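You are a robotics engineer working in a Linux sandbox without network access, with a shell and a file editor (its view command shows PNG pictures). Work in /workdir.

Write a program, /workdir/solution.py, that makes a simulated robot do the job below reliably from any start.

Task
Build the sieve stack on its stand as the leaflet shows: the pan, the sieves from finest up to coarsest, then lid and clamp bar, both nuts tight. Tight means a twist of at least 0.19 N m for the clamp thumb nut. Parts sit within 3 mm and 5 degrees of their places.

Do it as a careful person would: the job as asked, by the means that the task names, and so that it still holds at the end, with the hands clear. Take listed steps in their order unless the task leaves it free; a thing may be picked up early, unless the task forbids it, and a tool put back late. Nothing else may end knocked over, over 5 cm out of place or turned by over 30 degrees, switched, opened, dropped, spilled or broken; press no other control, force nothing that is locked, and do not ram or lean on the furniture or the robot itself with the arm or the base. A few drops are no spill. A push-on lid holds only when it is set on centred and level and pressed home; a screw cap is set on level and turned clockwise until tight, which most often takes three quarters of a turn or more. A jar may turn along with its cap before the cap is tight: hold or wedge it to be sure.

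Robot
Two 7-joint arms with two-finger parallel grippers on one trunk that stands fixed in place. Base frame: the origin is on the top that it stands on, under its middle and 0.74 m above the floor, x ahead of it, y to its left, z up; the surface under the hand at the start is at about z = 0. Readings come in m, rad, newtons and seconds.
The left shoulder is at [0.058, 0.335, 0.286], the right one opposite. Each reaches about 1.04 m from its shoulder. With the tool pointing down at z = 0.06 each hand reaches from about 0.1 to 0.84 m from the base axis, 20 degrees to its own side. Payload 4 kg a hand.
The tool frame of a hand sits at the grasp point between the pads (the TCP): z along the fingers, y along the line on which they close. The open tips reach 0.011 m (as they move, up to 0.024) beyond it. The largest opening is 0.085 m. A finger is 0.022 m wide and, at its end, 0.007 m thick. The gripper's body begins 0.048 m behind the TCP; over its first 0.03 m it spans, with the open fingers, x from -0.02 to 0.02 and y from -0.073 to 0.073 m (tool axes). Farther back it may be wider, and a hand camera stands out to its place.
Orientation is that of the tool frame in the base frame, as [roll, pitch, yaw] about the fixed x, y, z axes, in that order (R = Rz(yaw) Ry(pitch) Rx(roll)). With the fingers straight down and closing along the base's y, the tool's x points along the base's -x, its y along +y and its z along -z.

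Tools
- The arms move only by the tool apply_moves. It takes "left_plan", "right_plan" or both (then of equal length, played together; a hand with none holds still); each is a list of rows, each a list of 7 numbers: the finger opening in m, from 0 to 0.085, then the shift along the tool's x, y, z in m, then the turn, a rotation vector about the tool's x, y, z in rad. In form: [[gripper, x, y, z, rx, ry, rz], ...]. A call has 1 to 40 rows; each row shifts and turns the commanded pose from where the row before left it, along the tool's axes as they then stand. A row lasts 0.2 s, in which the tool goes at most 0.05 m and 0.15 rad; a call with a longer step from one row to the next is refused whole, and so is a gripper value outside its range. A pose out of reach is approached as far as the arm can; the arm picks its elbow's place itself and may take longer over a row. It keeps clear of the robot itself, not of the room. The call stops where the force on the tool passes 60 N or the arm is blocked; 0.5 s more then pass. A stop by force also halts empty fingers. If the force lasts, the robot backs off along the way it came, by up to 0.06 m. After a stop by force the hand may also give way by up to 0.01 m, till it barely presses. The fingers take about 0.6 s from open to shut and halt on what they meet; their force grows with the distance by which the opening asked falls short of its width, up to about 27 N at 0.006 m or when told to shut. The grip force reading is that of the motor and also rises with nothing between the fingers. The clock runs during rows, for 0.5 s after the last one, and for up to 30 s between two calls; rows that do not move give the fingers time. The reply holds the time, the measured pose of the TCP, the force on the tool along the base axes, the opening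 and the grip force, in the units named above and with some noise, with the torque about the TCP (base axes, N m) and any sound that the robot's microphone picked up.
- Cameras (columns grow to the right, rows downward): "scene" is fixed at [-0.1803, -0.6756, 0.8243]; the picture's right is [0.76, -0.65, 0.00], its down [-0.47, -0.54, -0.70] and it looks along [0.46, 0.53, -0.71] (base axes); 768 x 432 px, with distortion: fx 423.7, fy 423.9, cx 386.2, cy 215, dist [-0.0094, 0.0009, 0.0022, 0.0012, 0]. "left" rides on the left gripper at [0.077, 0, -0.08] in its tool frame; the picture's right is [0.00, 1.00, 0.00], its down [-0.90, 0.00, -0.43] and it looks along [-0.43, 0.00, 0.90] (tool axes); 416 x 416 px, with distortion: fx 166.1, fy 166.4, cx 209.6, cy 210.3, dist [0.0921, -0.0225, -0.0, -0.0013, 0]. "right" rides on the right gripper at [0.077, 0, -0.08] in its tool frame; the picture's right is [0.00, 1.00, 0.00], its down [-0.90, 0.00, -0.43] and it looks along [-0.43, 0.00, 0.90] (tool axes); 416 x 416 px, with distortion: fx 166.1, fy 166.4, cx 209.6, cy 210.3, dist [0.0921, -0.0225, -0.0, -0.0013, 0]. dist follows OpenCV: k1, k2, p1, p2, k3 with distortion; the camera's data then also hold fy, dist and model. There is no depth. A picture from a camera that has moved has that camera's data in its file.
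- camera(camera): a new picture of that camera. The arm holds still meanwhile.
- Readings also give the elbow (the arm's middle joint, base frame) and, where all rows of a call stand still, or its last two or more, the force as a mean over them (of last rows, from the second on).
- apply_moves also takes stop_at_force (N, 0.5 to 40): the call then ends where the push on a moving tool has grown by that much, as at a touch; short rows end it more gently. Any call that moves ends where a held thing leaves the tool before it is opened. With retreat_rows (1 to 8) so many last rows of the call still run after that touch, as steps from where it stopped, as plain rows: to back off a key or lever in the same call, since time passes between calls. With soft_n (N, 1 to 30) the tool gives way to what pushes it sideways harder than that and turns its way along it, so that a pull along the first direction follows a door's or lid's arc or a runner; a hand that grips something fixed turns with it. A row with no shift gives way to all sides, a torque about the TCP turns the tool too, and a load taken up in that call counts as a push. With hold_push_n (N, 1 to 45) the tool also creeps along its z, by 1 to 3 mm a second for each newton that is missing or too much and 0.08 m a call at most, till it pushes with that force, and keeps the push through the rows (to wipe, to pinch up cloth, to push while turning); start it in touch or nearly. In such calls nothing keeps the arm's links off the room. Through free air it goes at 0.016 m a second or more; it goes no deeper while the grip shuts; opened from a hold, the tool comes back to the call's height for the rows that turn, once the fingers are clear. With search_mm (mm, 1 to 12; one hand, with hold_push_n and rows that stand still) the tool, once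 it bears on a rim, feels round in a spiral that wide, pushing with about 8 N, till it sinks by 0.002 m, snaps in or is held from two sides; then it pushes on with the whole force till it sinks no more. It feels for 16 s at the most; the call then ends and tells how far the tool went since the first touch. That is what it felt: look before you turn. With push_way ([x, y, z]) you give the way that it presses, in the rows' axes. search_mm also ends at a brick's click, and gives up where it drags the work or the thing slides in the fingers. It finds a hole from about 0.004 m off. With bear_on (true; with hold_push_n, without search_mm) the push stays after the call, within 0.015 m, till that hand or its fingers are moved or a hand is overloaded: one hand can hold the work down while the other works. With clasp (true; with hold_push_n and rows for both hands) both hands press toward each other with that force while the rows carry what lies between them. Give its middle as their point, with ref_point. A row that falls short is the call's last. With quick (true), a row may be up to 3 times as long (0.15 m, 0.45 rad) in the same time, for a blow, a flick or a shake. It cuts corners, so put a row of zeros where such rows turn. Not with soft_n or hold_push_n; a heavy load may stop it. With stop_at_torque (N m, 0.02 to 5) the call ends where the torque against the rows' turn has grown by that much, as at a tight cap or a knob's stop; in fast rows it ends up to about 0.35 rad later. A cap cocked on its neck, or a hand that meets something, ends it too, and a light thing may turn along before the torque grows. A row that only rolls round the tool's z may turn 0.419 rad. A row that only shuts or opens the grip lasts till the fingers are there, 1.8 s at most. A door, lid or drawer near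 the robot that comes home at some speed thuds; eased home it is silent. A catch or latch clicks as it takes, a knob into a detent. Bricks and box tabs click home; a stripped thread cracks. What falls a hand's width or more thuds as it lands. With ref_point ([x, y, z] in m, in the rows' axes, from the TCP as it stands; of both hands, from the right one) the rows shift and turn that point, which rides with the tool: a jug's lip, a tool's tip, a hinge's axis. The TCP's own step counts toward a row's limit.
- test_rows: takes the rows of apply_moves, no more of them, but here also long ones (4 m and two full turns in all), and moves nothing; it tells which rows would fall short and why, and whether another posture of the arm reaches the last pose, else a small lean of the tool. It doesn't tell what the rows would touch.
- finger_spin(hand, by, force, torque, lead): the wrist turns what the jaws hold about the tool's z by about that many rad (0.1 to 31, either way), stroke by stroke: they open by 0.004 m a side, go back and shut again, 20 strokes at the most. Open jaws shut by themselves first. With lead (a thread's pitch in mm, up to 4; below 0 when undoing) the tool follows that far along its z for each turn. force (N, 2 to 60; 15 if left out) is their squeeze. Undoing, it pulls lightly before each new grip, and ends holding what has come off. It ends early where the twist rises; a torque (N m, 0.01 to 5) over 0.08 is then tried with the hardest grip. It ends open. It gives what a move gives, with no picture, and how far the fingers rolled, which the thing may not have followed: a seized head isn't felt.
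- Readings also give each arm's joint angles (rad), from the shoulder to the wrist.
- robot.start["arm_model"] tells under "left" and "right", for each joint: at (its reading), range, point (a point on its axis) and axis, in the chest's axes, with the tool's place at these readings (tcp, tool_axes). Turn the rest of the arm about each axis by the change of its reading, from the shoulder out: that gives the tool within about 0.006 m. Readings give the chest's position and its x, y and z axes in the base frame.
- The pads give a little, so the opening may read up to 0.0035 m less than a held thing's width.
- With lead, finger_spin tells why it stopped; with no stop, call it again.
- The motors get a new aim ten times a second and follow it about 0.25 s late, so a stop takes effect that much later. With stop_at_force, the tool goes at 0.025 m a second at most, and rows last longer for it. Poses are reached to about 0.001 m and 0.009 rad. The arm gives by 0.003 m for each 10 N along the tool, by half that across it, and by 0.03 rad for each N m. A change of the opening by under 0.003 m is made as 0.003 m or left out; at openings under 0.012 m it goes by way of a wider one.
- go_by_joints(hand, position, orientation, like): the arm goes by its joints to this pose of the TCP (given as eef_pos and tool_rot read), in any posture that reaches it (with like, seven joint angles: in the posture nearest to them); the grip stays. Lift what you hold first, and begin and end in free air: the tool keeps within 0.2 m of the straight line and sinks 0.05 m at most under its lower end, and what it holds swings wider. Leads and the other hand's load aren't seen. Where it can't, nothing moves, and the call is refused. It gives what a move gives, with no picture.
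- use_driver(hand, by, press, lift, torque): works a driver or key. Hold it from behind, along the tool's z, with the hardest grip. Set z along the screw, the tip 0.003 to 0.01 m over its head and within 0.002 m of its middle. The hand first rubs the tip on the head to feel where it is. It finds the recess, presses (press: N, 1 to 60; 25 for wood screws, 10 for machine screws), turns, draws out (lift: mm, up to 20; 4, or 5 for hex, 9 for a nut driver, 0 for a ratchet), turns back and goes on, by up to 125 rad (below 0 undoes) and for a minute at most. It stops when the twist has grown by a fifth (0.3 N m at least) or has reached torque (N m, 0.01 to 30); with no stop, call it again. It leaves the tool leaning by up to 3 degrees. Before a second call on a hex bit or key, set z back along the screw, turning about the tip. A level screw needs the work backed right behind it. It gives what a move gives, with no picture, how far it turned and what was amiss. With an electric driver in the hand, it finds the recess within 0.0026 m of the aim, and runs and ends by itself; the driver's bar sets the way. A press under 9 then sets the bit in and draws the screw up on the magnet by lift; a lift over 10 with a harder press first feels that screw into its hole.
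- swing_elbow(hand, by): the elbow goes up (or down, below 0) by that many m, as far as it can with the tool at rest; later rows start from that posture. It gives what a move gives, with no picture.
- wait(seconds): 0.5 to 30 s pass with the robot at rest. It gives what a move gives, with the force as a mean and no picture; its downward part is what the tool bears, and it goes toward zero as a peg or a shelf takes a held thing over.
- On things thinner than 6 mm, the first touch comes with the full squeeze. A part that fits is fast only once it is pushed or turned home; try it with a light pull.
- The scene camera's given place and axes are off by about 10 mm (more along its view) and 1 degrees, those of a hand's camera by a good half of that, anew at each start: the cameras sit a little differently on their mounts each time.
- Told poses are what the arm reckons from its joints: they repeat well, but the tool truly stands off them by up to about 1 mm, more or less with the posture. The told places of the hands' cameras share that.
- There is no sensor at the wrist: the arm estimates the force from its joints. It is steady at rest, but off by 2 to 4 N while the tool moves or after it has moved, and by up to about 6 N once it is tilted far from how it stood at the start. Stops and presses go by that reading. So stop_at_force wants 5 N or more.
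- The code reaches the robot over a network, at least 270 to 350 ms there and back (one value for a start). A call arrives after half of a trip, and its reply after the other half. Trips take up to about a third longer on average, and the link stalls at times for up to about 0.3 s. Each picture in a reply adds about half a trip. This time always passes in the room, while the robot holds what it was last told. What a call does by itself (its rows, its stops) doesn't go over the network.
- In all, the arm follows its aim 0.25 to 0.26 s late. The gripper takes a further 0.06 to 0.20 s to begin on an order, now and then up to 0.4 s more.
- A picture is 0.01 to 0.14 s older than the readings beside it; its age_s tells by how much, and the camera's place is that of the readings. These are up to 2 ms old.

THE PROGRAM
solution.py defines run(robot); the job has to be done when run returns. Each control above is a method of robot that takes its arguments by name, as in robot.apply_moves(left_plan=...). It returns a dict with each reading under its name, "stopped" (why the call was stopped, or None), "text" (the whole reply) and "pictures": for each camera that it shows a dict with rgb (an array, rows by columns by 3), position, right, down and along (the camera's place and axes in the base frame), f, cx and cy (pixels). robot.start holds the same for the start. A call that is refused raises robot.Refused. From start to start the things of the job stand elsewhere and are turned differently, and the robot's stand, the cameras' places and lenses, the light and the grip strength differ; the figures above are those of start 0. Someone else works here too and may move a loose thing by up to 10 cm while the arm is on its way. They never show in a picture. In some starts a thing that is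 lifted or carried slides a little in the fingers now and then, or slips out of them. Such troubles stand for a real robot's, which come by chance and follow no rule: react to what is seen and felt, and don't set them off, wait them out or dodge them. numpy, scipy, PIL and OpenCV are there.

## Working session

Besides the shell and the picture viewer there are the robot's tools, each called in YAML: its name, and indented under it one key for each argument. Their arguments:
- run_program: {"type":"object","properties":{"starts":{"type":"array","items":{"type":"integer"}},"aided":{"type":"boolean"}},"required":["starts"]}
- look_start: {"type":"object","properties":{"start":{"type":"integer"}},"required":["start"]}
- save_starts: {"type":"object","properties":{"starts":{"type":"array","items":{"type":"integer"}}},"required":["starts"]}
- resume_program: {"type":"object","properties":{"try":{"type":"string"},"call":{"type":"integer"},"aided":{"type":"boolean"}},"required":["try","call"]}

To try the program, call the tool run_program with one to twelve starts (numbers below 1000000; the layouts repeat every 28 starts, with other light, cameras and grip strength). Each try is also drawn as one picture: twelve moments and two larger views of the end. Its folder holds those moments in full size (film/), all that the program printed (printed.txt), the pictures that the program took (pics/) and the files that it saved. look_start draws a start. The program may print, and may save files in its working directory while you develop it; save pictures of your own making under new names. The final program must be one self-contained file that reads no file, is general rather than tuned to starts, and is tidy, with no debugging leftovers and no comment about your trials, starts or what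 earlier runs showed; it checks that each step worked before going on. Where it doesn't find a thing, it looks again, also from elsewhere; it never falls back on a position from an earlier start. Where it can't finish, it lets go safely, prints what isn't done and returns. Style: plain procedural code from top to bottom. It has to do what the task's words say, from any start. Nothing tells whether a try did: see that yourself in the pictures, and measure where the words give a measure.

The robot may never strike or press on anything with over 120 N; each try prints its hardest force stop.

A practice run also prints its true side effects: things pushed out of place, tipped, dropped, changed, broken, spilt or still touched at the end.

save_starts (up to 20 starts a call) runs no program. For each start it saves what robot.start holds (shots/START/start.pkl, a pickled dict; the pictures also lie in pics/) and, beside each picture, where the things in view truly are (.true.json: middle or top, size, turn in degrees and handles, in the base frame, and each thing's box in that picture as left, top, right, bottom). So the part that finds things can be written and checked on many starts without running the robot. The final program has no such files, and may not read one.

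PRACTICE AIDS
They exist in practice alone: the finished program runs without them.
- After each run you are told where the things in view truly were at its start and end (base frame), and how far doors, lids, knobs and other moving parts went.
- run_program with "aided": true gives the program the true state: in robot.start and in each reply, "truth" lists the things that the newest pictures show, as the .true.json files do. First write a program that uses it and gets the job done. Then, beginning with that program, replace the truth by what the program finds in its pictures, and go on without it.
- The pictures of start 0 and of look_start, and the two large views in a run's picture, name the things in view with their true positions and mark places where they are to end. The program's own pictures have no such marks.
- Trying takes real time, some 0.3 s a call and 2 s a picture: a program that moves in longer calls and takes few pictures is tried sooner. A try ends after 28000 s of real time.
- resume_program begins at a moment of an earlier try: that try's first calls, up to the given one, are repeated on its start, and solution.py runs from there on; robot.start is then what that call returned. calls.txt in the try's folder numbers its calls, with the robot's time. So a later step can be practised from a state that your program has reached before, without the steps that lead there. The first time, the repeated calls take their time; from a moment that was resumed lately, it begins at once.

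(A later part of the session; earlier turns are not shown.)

View /workdir/tmp/leaf.png

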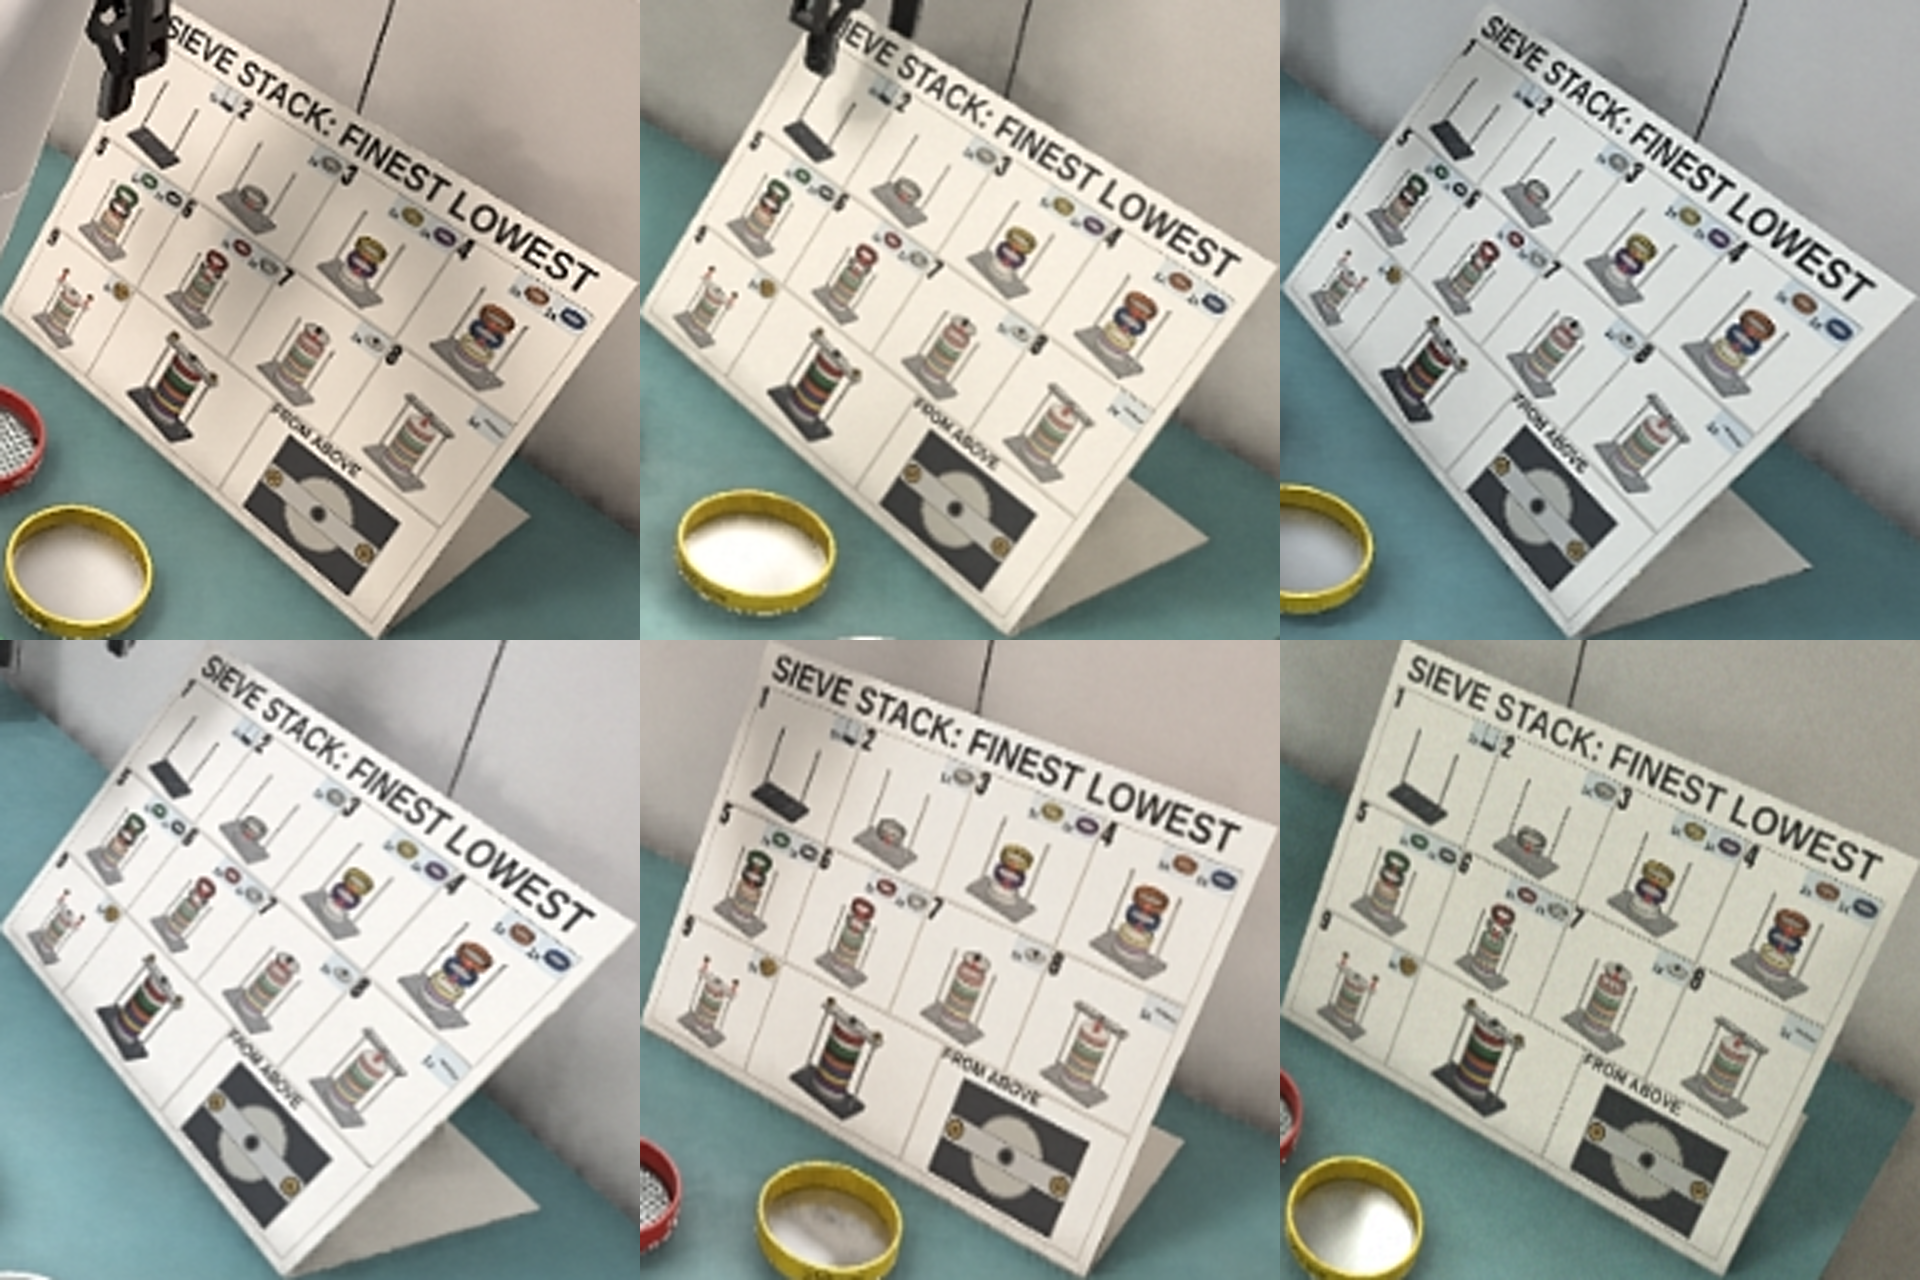

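View /workdir/tmp/m6.png

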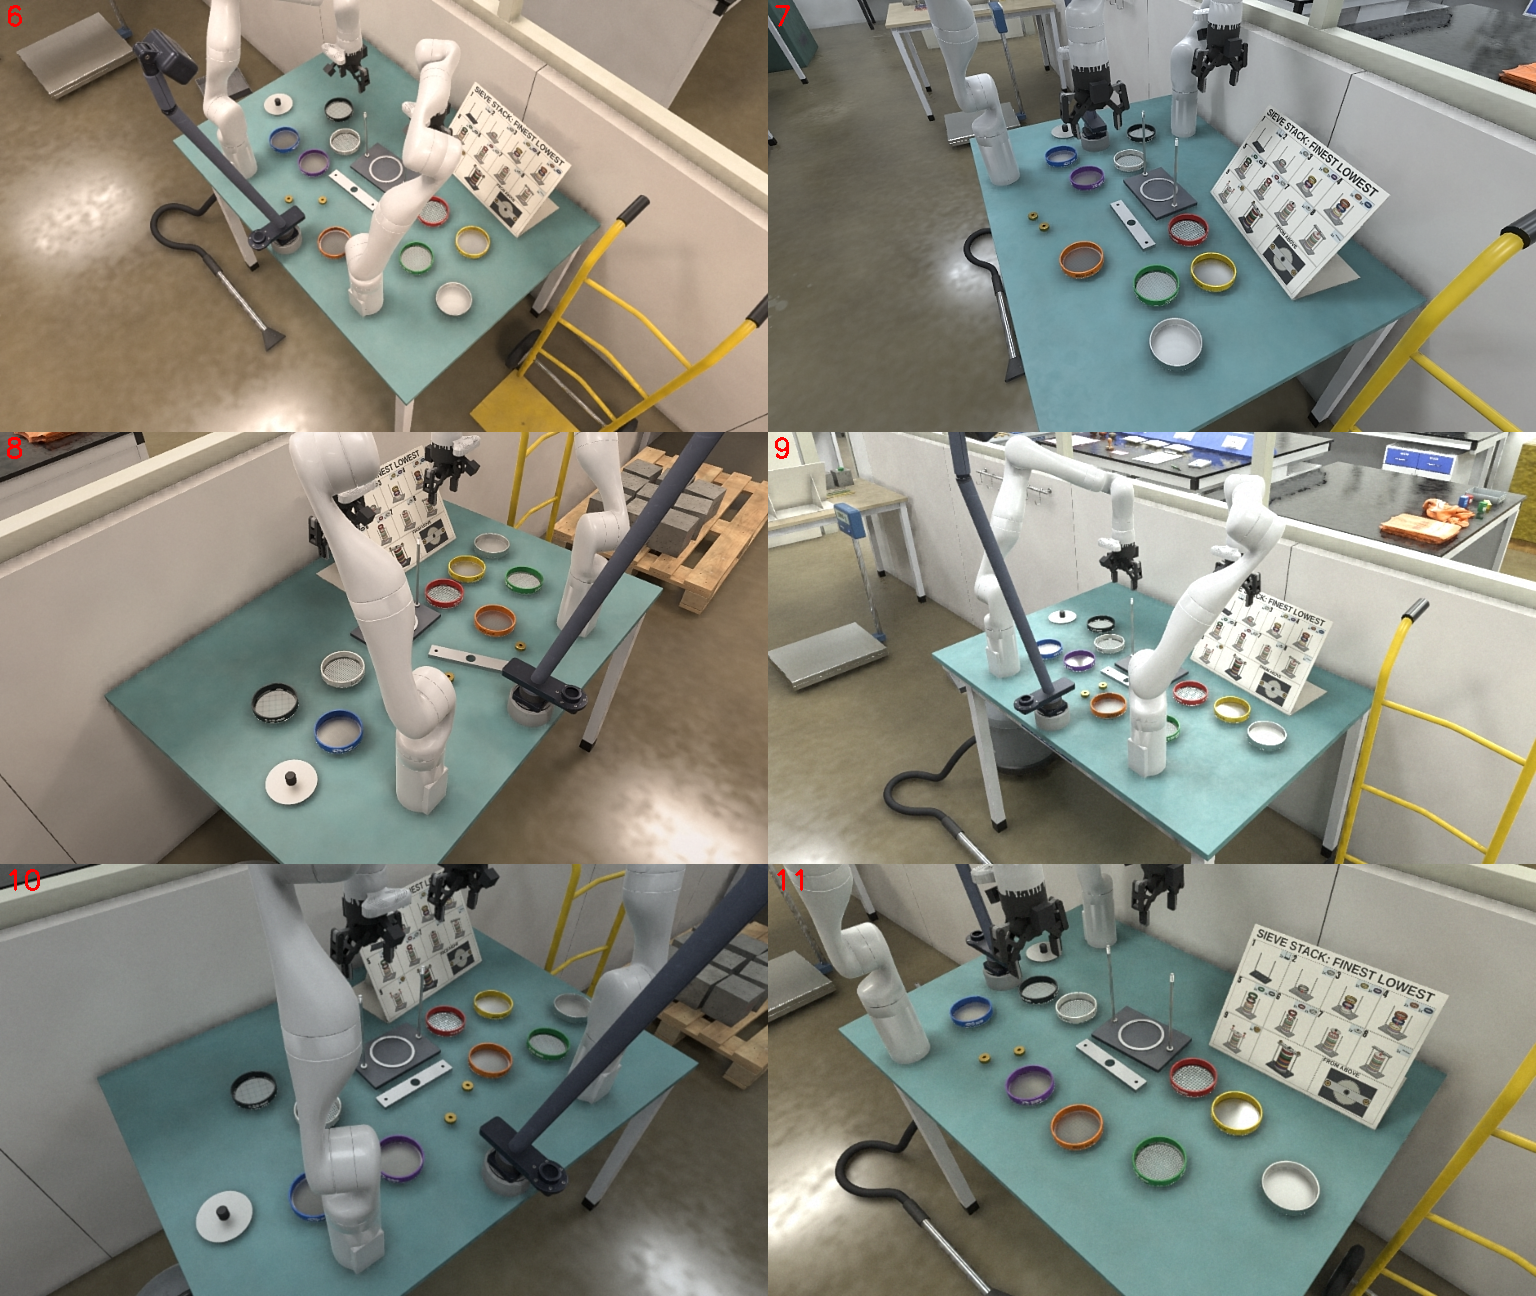

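View /workdir/tmp/m12.png

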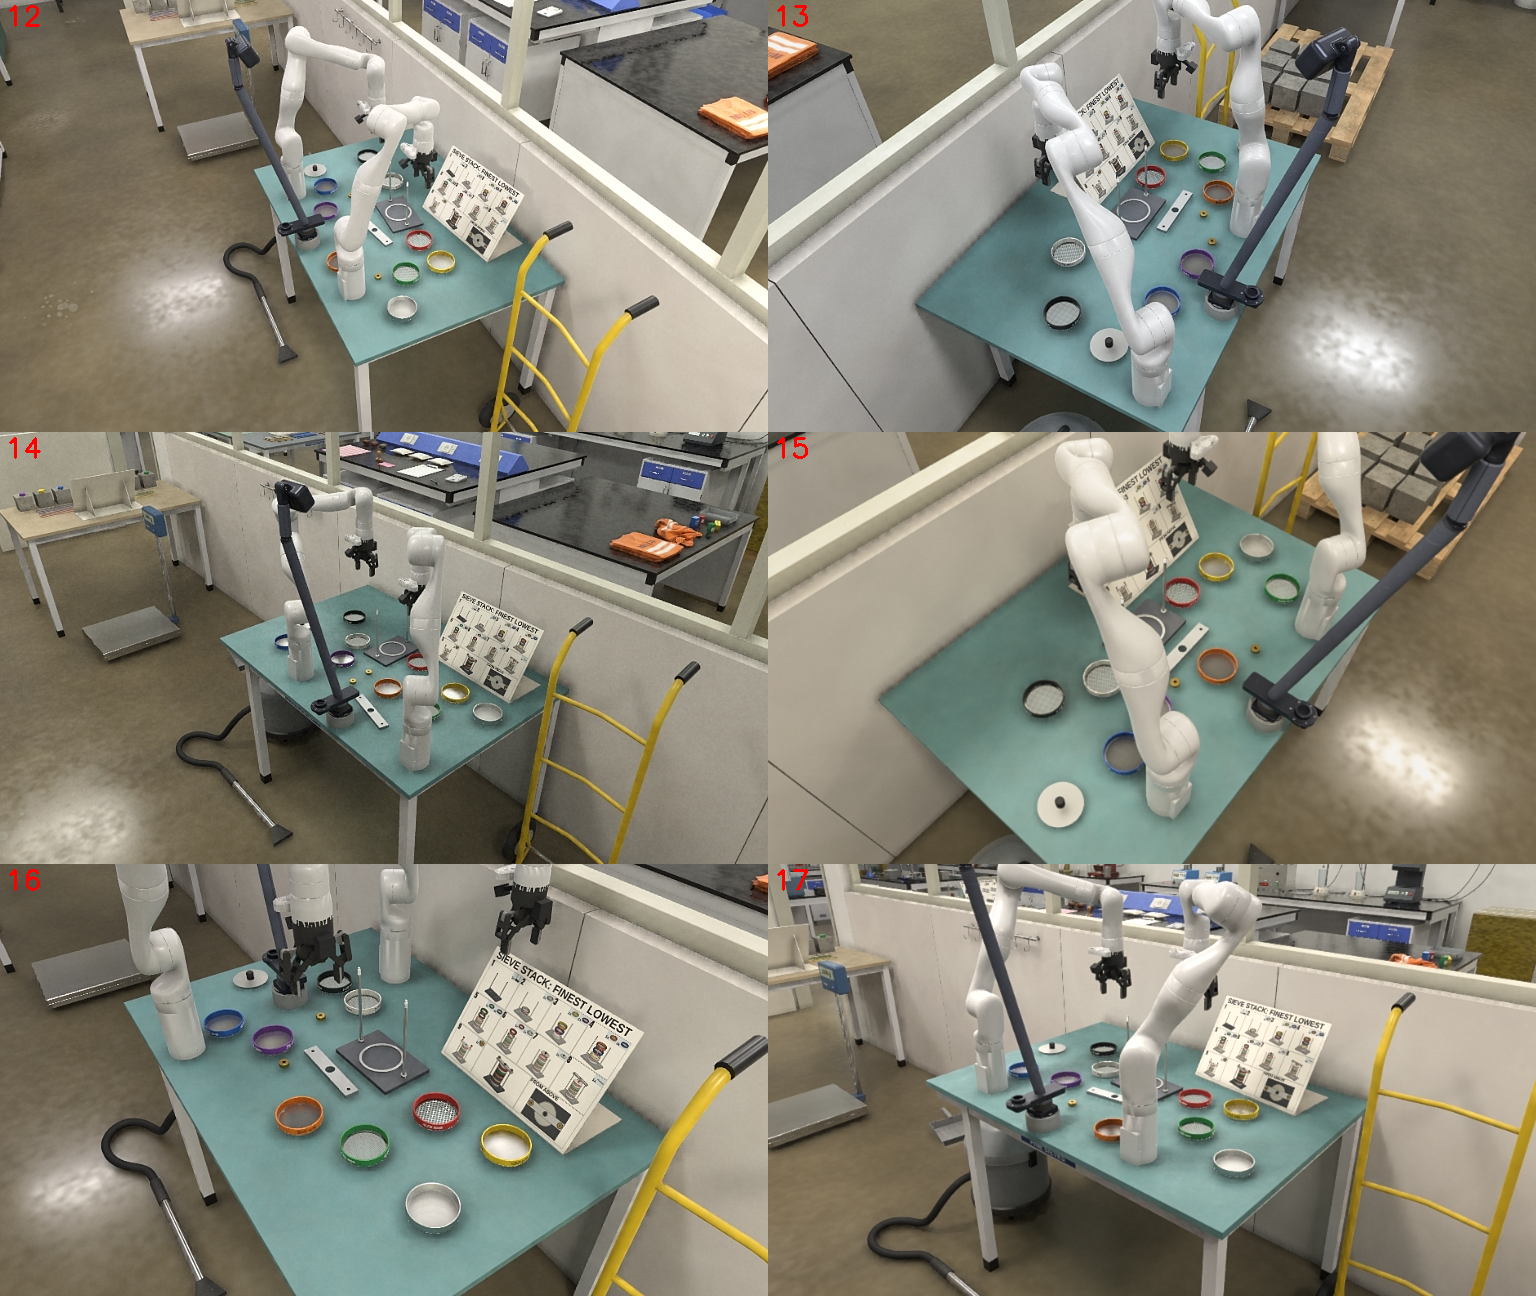

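View /workdir/tmp/m18.png

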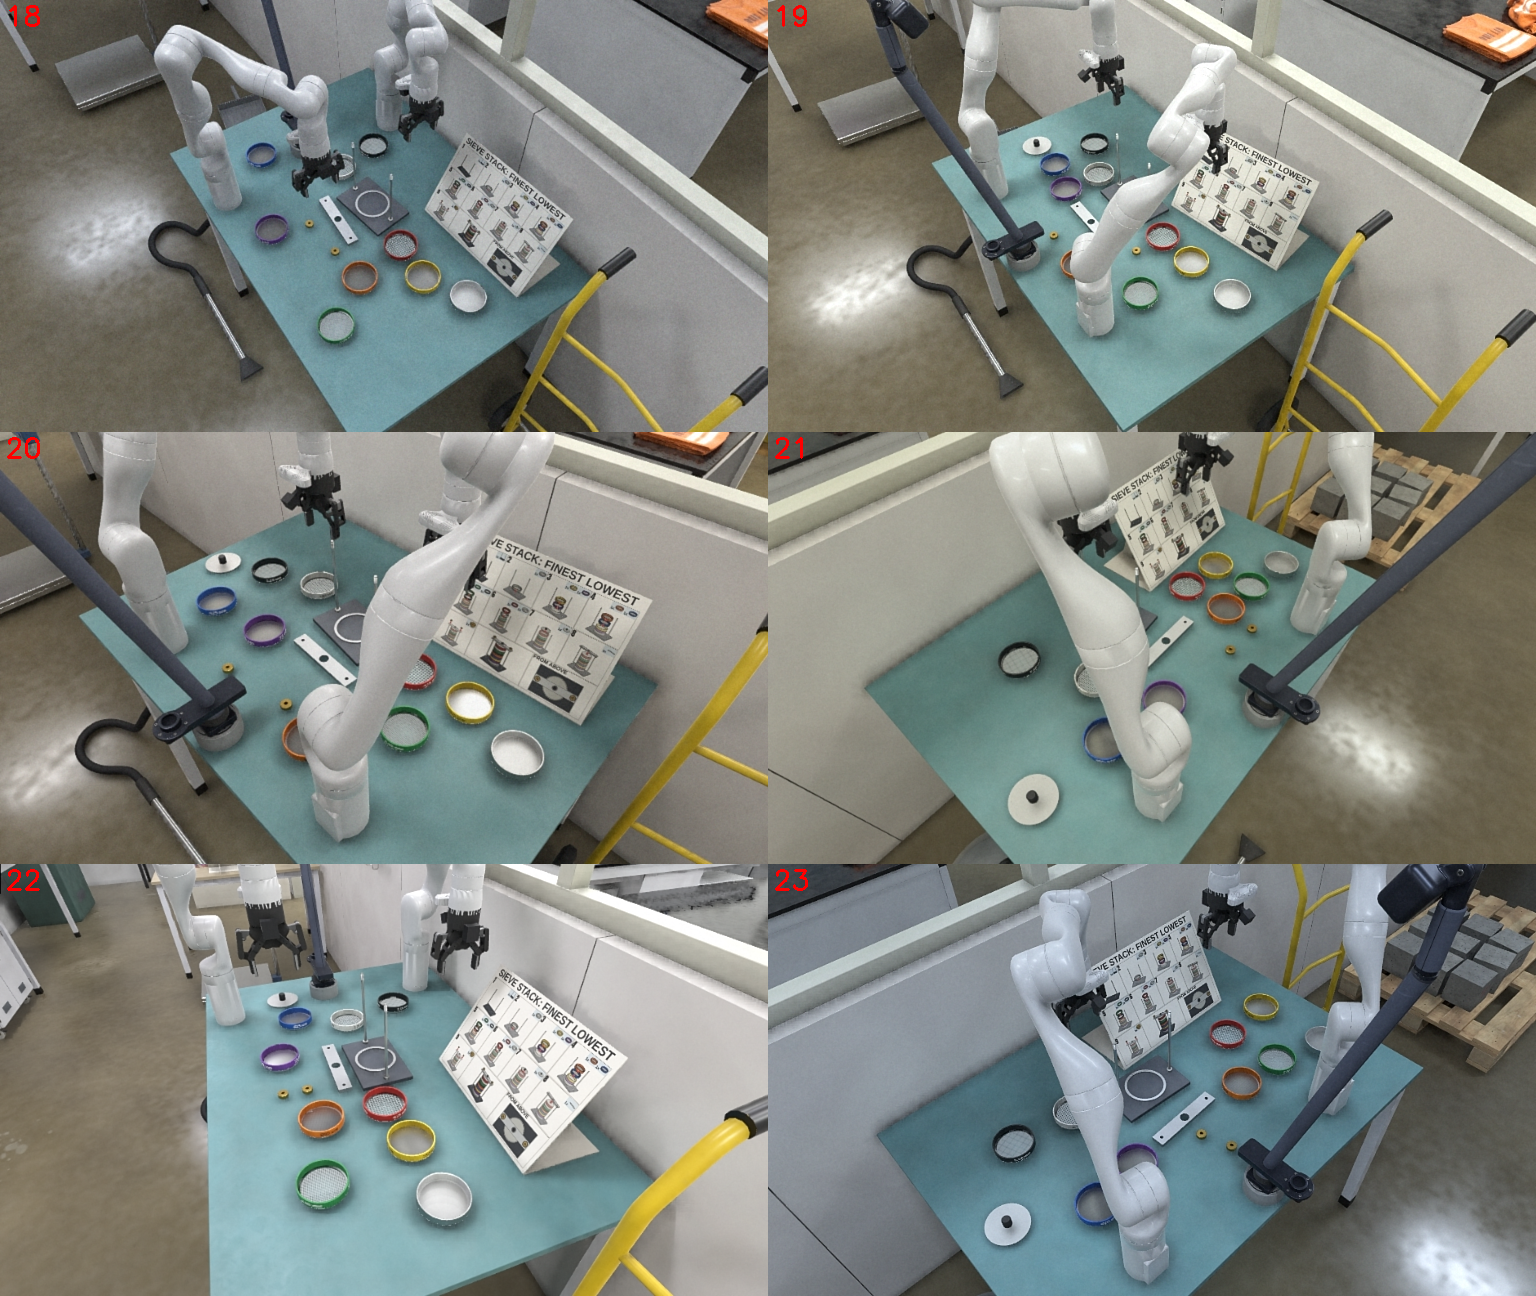

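```bash
cd /workdir; cat > solution.py <<'E'
import numpy as np, pickle, time, os, sys
from scipy.spatial.transform import Rotation as Rot
LOG=[]
def pose(r,h):
    return np.array(r[h+'_eef_pos']), Rot.from_euler('xyz',r[h+'_tool_rot']).as_matrix()
def down(yaw,tilt=0):
    c,s=np.cos(yaw),np.sin(yaw)
    x=np.array([c,s,0]);z=np.array([0,0,-1.]);y=np.cross(z,x)
    return np.column_stack([x,y,z])@Rot.from_rotvec([0,tilt,0]).as_matrix()
def rows(p0,R0,p1,R1,g,step=0.045,ang=0.14):
    rv=Rot.from_matrix(R0.T@R1).as_rotvec()
    n=max(1,int(np.ceil(max(np.linalg.norm(p1-p0)/step,np.linalg.norm(rv)/ang))))
    out=[];R=R0
    for i in range(n):
        out.append([g,*(R.T@(p1-p0)/n),*(rv/n)])
        R=R@Rot.from_rotvec(rv/n).as_matrix()
    return [[float(v) for v in r] for r in out]
def run(robot):
    r=robot.start
    print(os.getcwd(), sys.version, os.cpu_count())
    print([m for m in dir(robot) if not m.startswith('_')])
    T=r['truth']
    print(T if not isinstance(T,list) else T[:2])
    def go(h,p,R,g=0.085):
        nonlocal r
        p0,R0=pose(r,h)
        rr=rows(p0,R0,np.array(p),R,g)
        t=robot.test_rows(**{h+'_plan':rr})
        print('TEST',{k:v for k,v in t.items() if k!='pictures'})
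        t0=time.time()
        r=robot.apply_moves(**{h+'_plan':rr})
        p1,R1=pose(r,h)
        print('go',np.round(p,3),'err',np.round((p1-p)*1000,2),np.round(Rot.from_matrix(R.T@R1).as_rotvec(),4),r['stopped'],list(r.get('pictures',{})),r['t'],time.time()-t0)
    def pic(h):
        t0=time.time()
        q=robot.camera(camera=h)
        LOG.append(q)
        print('pic',len(LOG)-1,[k for k in q], time.time()-t0)
    h='right'
    go(h,[0.40,-0.15,0.32],down(np.pi))
    print(r['text'])
    go(h,[0.42,-0.10,0.30],down(np.pi));pic(h)
    go(h,[0.45,-0.10,0.10],down(np.pi));pic(h)
    go(h,[0.45,-0.10,0.04],down(np.pi));pic(h)
    go(h,[0.56,-0.15,0.06],down(np.pi));pic(h)
    go(h,[0.56,-0.15,0.30],down(np.pi))
    go(h,[0.36,-0.10,0.30],down(-np.pi/2,0.8));pic(h)
    go(h,[0.336,-0.03,0.22],down(-np.pi/2,1.1));pic(h)
    pic('scene')
    pickle.dump(LOG,open('log.pkl','wb'))
E
```

```text
(no output)
```

run_program:
  starts: [1]
  aided: true

```text
start 1: the program ran to its end; ended at 23 s after 23 calls; force stops 0; side effects: none; picture: runs/004_start1/film.png
truly, at the start (base frame, m): sieve stand middle [0.336, 0.114, 0.117], turned 89.0 degrees; receiver pan middle [0.861, 0.034, 0.014], turned 156.0 degrees; small test sieve middle [0.216, -0.106, 0.014], turned 60.0 degrees; small test sieve middle [0.714, 0.079, 0.014], turned -1.0 degrees; small test sieve middle [-0.003, -0.149, 0.014], turned -9.0 degrees; small test sieve middle [0.525, -0.153, 0.014], turned 2.0 degrees; small test sieve middle [0.013, 0.166, 0.014], turned -20.0 degrees; small test sieve middle [0.676, -0.191, 0.014], turned 3.0 degrees; small test sieve middle [0.188, 0.096, 0.014], turned 0.0 degrees; small test sieve middle [0.522, 0.07, 0.014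], turned -13.0 degrees; sieve lid middle [-0.157, -0.075, 0.016], turned -76.0 degrees; clamp bar middle [0.337, -0.152, 0.006], turned 83.0 degrees; clamp thumb nut middle [0.434, -0.105, 0.008], turned -34.0 degrees; clamp thumb nut middle [0.184, -0.268, 0.008], turned -28.0 degrees; leaflet middle [0.675, 0.287, 0.133], turned -9.0 degrees
truly, at the end (base frame, m): sieve stand middle [0.336, 0.114, 0.117], turned 89.0 degrees; receiver pan middle [0.861, 0.034, 0.014], turned 156.0 degrees; small test sieve middle [0.216, -0.106, 0.014], turned 60.0 degrees; small test sieve middle [0.714, 0.079, 0.014], turned -1.0 degrees; small test sieve middle [-0.003, -0.149, 0.014], turned -9.0 degrees; small test sieve middle [0.525, -0.153, 0.014], turned 2.0 degrees; small test sieve middle [0.013, 0.166, 0.014], turned -20.0 degrees; small test sieve middle [0.676, -0.191, 0.014], turned 3.0 degrees; small test sieve middle [0.188, 0.096, 0.014], turned 0.0 degrees; small test sieve middle [0.522, 0.07, 0.014], turned -13.0 degrees; sieve lid middle [-0.157, -0.075, 0.016], turned -76.0 degrees; clamp bar middle [0.337, -0.152, 0.006], turned 83.0 degrees; clamp thumb nut middle [0.434, -0.105, 0.008], turned -34.0 degrees; clamp thumb nut middle [0.184, -0.268, 0.008], turned -28.0 degrees; leaflet middle [0.675, 0.287, 0.133], turned -9.0 degrees
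nd 0.105 rad; another posture of the arm reaches the last pose)', 'truth': [{'name': 'sieve stand', 'centre': [0.336, 0.114, 0.117], 'size': [0.21, 0.14, 0.234], 'yaw': 89.0, 'tilt': 0, 'foot_top_z': [0.0, 0.234]}, {'name': 'receiver pan', 'centre': [0.861, 0.034, 0.014], 'size': [0.108, 0.108, 0.027], 'yaw': 156.0, 'tilt': 0, 'foot_top_z': [0.0, 0.027]}, {'name': 'small test sieve', 'centre': [0.216, -0.106, 0.014], 'size': [0.108, 0.108, 0.027], 'yaw': 60.0, 'tilt': 0, 'foot_top_z': [0.0, 0.027]}, {'name': 'small test sieve', 'centre': [0.714, 0.079, 0.014], 'size': [0.108, 0.108, 0.027], 'yaw': -1.0, 'tilt': 0, 'foot_top_z': [0.0, 0.027]}, {'name': 'small test sieve', 'centre': [-0.003, -0.149, 0.014], 'size': [0.108, 0.108, 0.027], 'yaw': -9.0, 'tilt': 0, 'foot_top_z': [0.0, 0.027]}, {'name': 'small test sieve', 'centre': [0.525, -0.153, 0.014], 'size': [0.108, 0.108, 0.027], 'yaw': 2.0, 'tilt': 0, 'foot_top_z': [0.0, 0.027]}, {'name': 'small test sieve', 'centre': [0.013, 0.166, 0.014], 'size': [0.108, 0.108, 0.027], 'yaw': -20.0, 'tilt': 0, 'foot_top_z': [0.0, 0.027]}, {'name': 'small test sieve', 'centre': [0.676, -0.191, 0.014], 'size': [0.108, 0.108, 0.027], 'yaw': 3.0, 'tilt': 0, 'foot_top_z': [0.0, 0.027]}, {'name': 'small test sieve', 'centre': [0.188, 0.096, 0.014], 'size': [0.108, 0.108, 0.027], 'yaw': 0.0, 'tilt': 0, 'foot_top_z': [0.0, 0.027]}, {'name': 'small test sieve', 'centre': [0.522, 0.07, 0.014], 'size': [0.108, 0.108, 0.027], 'yaw': -13.0, 'tilt': 0, 'foot_top_z': [0.0, 0.027]}, {'name': 'sieve lid', 'centre': [-0.157, -0.075, 0.016], 'size': [0.108, 0.108, 0.032], 'yaw': -76.0, 'tilt': 0, 'foot_top_z': [0.0, 0.032]}, {'name': 'clamp bar', 'centre': [0.337, -0.152, 0.006], 'size': [0.208, 0.036, 0.012], 'yaw': 83.0, 'tilt': 0, 'foot_top_z': [0.0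, 0.012]}, {'name': 'clamp thumb nut', 'centre': [0.434, -0.105, 0.008], 'size': [0.027, 0.027, 0.016], 'yaw': -34.0, 'tilt': 0, 'foot_top_z': [0.0, 0.016]}, {'name': 'clamp thumb nut', 'centre': [0.184, -0.268, 0.008], 'size': [0.027, 0.027, 0.016], 'yaw': -28.0, 'tilt': 0, 'foot_top_z': [0.0, 0.016]}, {'name': 'leaflet', 'centre': [0.675, 0.287, 0.133], 'size': [0.42, 0.193, 0.265], 'yaw': -9.0, 'tilt': 0, 'foot_top_z': [0.0, 0.265]}]}
go [ 0.336 -0.03   0.22 ] err [ 75.5 -79.6  71.5] [-0.2276 -0.4571  0.3955] None [] 21.6 0.6409091949462891
pic 5 ['stopped', 'text', 'taken', 'truth', 'pictures'] 0.5980284214019775
pic 6 ['stopped', 'text', 'taken', 'truth', 'pictures'] 0.8783102035522461
```

```bash
cd /workdir; ls -R runs/004_start1 | head -60; sed -e "s/'truth'.*//" runs/004_start1/printed.txt | cut -c1-900; cat runs/004_start1/calls.txt | cut -c1-200
```

```text
runs/004_start1:
calls.txt
film
film.png
log.pkl
pics
printed.txt
solution.py

runs/004_start1/film:
00_0s.png
01_0s.png
02_7s.png
03_7s.png
04_12s.png
05_12s.png
06_19s.png
07_19s.png
08_23s.png
09_23s.png
10_23s.png
11_23s.png

runs/004_start1/pics:
000_left.json
000_left.png
000_right.json
000_right.png
000_scene.json
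000_scene.png
005_right.json
005_right.png
009_right.json
009_right.png
012_right.json
012_right.png
015_right.json
015_right.png
022_right.json
022_right.png
025_right.json
025_right.png
026_scene.json
026_scene.png
/workdir/runs/004_start1 3.13.15 (main, Aug  5 2026, 12:25:43) [GCC 15.3.0] 2
['Refused', 'start']
[{'name': 'sieve stand', 'centre': [0.336, 0.114, 0.117], 'size': [0.21, 0.14, 0.234], 'yaw': 89.0, 'tilt': 0, 'foot_top_z': [0.0, 0.234]}, {'name': 'receiver pan', 'centre': [0.861, 0.034, 0.014], 'size': [0.108, 0.108, 0.027], 'yaw': 156.0, 'tilt': 0, 'foot_top_z': [0.0, 0.027]}]
TEST {'stopped': None, 'text': 'every row is in reach', 'every row is in reach': '', 
go [ 0.4  -0.15  0.32] err [-0.3  0.6  0.1] [ 0.0006 -0.002   0.0016] None [] 2.0 0.6715536117553711
t: 2.0
left_eef_pos: [0.5302, 0.3513, 0.2535]
left_tool_rot: [3.141, 0.0, -3.141]
left_ft_force: [0.1, -0.1, -0.1]
left_moment: [0.02, 0.0, -0.07]
left_gripper_width: 0.0853
left_grasp_force: 0.0
left_joint angles: [0.616, 0.606, 1.124, 1.513, -0.552, 1.372, -2.594]
left_elbow: [0.2641, 0.196, 0.6289]
right_eef_pos: [0.3997, -0.1494, 0.3201]
right_tool_rot: [-3.141, 0.002, 3.14]
right_ft_force: [2.3, -0.5, 1.2]
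right_moment: [0.26, 0.39, -0.15]
right_gripper_width: 0.0853
right_grasp_force: 0.0
right_joint angles: [0.005, 0.237, -0.609, 1.592, 0.14, 1.354, 2.508]
right_elbow: [0.1551, -0.336, 0.6961]
right joints allow a turn about the tool's z of: [5.76, -1.396]
chest position: [-0.0001, 0.0, 0.2858]
chest axes: [[1.0, -0.0001, 0.0], [0.0001, 1.0, 0.0], [0.0, 0.0, 1.0]]
TEST {'stopped': None, 'text': 'every row is in reach', 'every row is in reach': '', 
go [ 0.42 -0.1   0.3 ] err [ 0.   0.2 -0.5] [ 0.0016  0.002  -0.0006] None [] 4.0 0.5627245903015137
pic 0 ['stopped', 'text', 'taken', 
TEST {'stopped': None, 'text': 'every row is in reach', 'every row is in reach': '', 
go [ 0.45 -0.1   0.1 ] err [ 0.2 -0.1  0.2] [ 0.0016  0.002  -0.0006] None [] 6.8 0.6989896297454834
pic 1 ['stopped', 'text', 'taken', 
TEST {'stopped': None, 'text': 'every row is in reach', 'every row is in reach': '', 
go [ 0.45 -0.1   0.04] err [-0.2  0.8  0. ] [-0.0056  0.     -0.0006] None [] 9.2 0.516925573348999
pic 2 ['stopped', 'text', 'taken', 
TEST {'stopped': None, 'text': 'every row is in reach', 'every row is in reach': '', 
go [ 0.56 -0.15  0.06] err [ 0.3 -0.8  0.4] [-0.0036  0.002   0.0016] None [] 11.7 0.5896055698394775
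pic 3 ['stopped', 'text', 'taken', 
TEST {'stopped': None, 'text': 'every row is in reach', 'every row is in reach': '', 
go [ 0.56 -0.15  0.3 ] err [-0.5  2.  -1. ] [ 0.0036 -0.     -0.0006] None [] 15.6 1.0323824882507324
TEST {'stopped': None, 'text': 'right hand would fall short: row 10, 11, 12, 13 (row 10: joint 6, 7 at its end (1 is at the shoulder); short by 0.013 m and 0.122 rad; another posture of the arm reaches the last pose)', 'right hand would fall short': 'row 10, 11, 12, 13 (row 10: joint 6, 7 at its end (1 is at the shoulder); short by 0.013 m and 0.122 rad; another posture of the arm reaches the last pose)', 
go [ 0.36 -0.1   0.3 ] err [ 58.7 -15.6  -1.4] [-0.1817 -0.1875  0.4423] None [] 18.9 1.0897901058197021
pic 4 ['stopped', 'text', 'taken', 
TEST {'stopped': None, 'text': 'right hand would fall short: row 1, 2, 3, 4, 5 (row 1: joint 6, 7 at its end (1 is at the shoulder); short by 0.018 m and 0.105 rad; another posture of the arm reaches the last pose)', 'right hand would fall short': 'row 1, 2, 3, 4, 5 (row 1: joint 6, 7 at its end (1 is at the shoulder); short by 0.018 m and 0.105 rad; another posture of the arm reaches the last pose)', 
go [ 0.336 -0.03   0.22 ] err [ 75.5 -79.6  71.5] [-0.2276 -0.4571  0.3955] None [] 21.6 0.6409091949462891
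pic 5 ['stopped', 'text', 'taken', 
pic 6 ['stopped', 'text', 'taken', 
1 0.2 s test_rows
2 2.0 s apply_moves
3 2.5 s test_rows
4 4.0 s apply_moves
5 4.4 s camera
6 5.0 s test_rows
7 6.8 s apply_moves
8 7.2 s camera
9 7.8 s test_rows
10 9.2 s apply_moves
11 9.6 s camera
12 10.1 s test_rows
13 11.7 s apply_moves
14 12.1 s camera
15 12.7 s test_rows
16 15.6 s apply_moves
17 16.0 s test_rows
18 18.9 s apply_moves
19 19.2 s camera
20 19.8 s test_rows
21 21.6 s apply_moves
22 22.0 s camera
23 22.6 s camera
```

View /workdir/runs/004_start1/film.png

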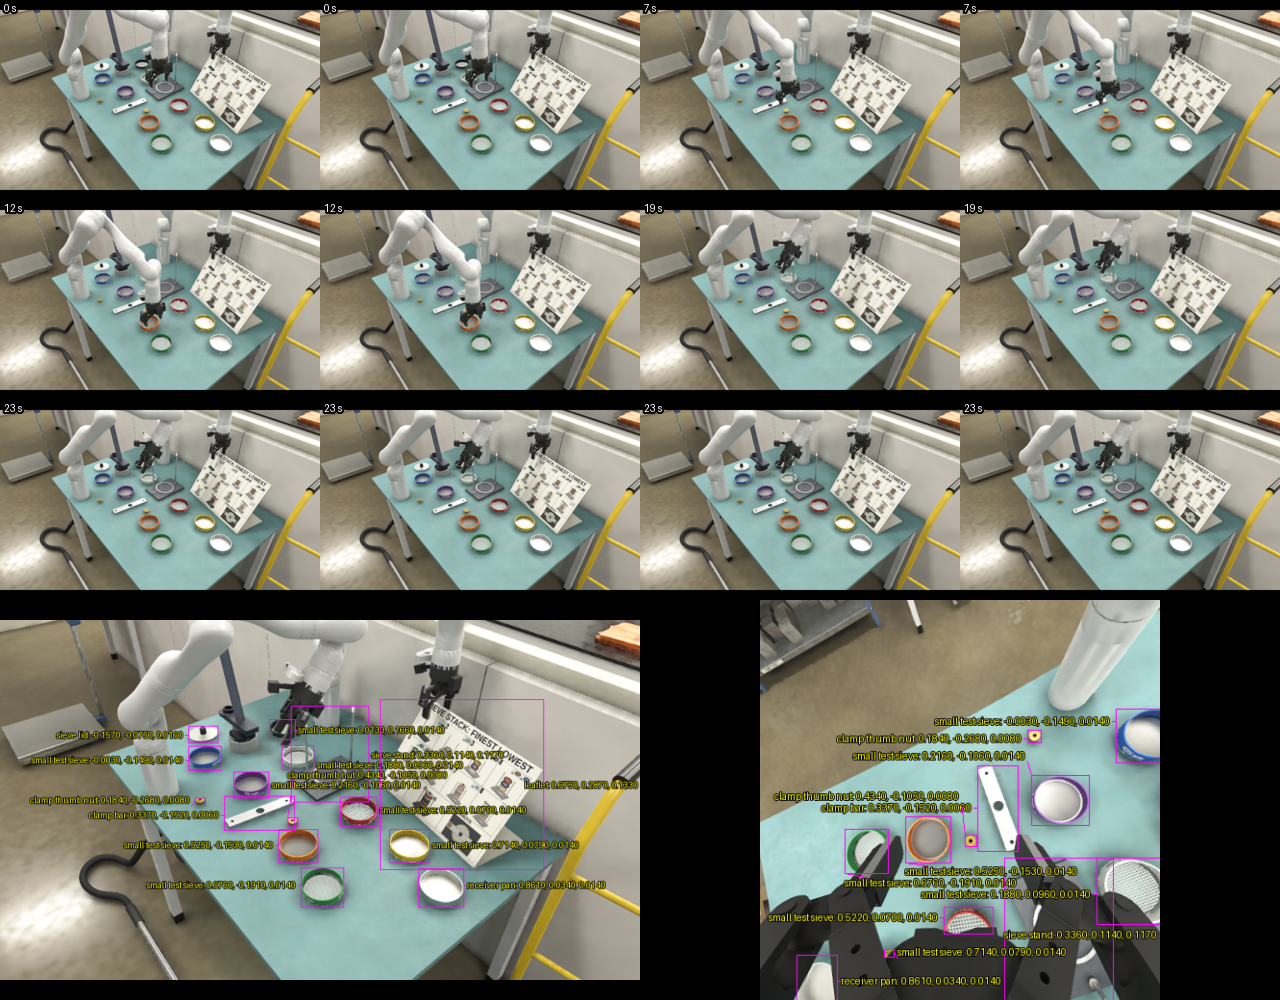

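```bash
cd /workdir; cat > tmp/tile.py <<'E'
import sys, cv2, numpy as np
out=sys.argv[1]; sc=float(sys.argv[2]); nc=int(sys.argv[3])
ims=[]
for f in sys.argv[4:]:
    crop=None
    if '@' in f: f,c=f.split('@'); crop=list(map(int,c.split(',')))
    im=cv2.imread(f)
    if crop: im=im[crop[1]:crop[3],crop[0]:crop[2]]
    im=cv2.resize(im,None,fx=sc,fy=sc,interpolation=cv2.INTER_CUBIC if sc>1 else cv2.INTER_AREA)
    cv2.putText(im,f.split('/')[-1][:-4],(3,14),0,0.5,(0,0,255),1)
    ims.append(im)
H=max(i.shape[0] for i in ims);W=max(i.shape[1] for i in ims)
ims=[cv2.copyMakeBorder(i,0,H-i.shape[0],0,W-i.shape[1],0) for i in ims]
while len(ims)%nc: ims.append(ims[0]*0)
cv2.imwrite(out,np.vstack([np.hstack(ims[i:i+nc]) for i in range(0,len(ims),nc)]))
E
cd runs/004_start1/pics; python3 ../../../tmp/tile.py /workdir/tmp/a.png 1.8 2 005_right.png 009_right.png 012_right.png 015_right.png
```

```text
(no output)
```

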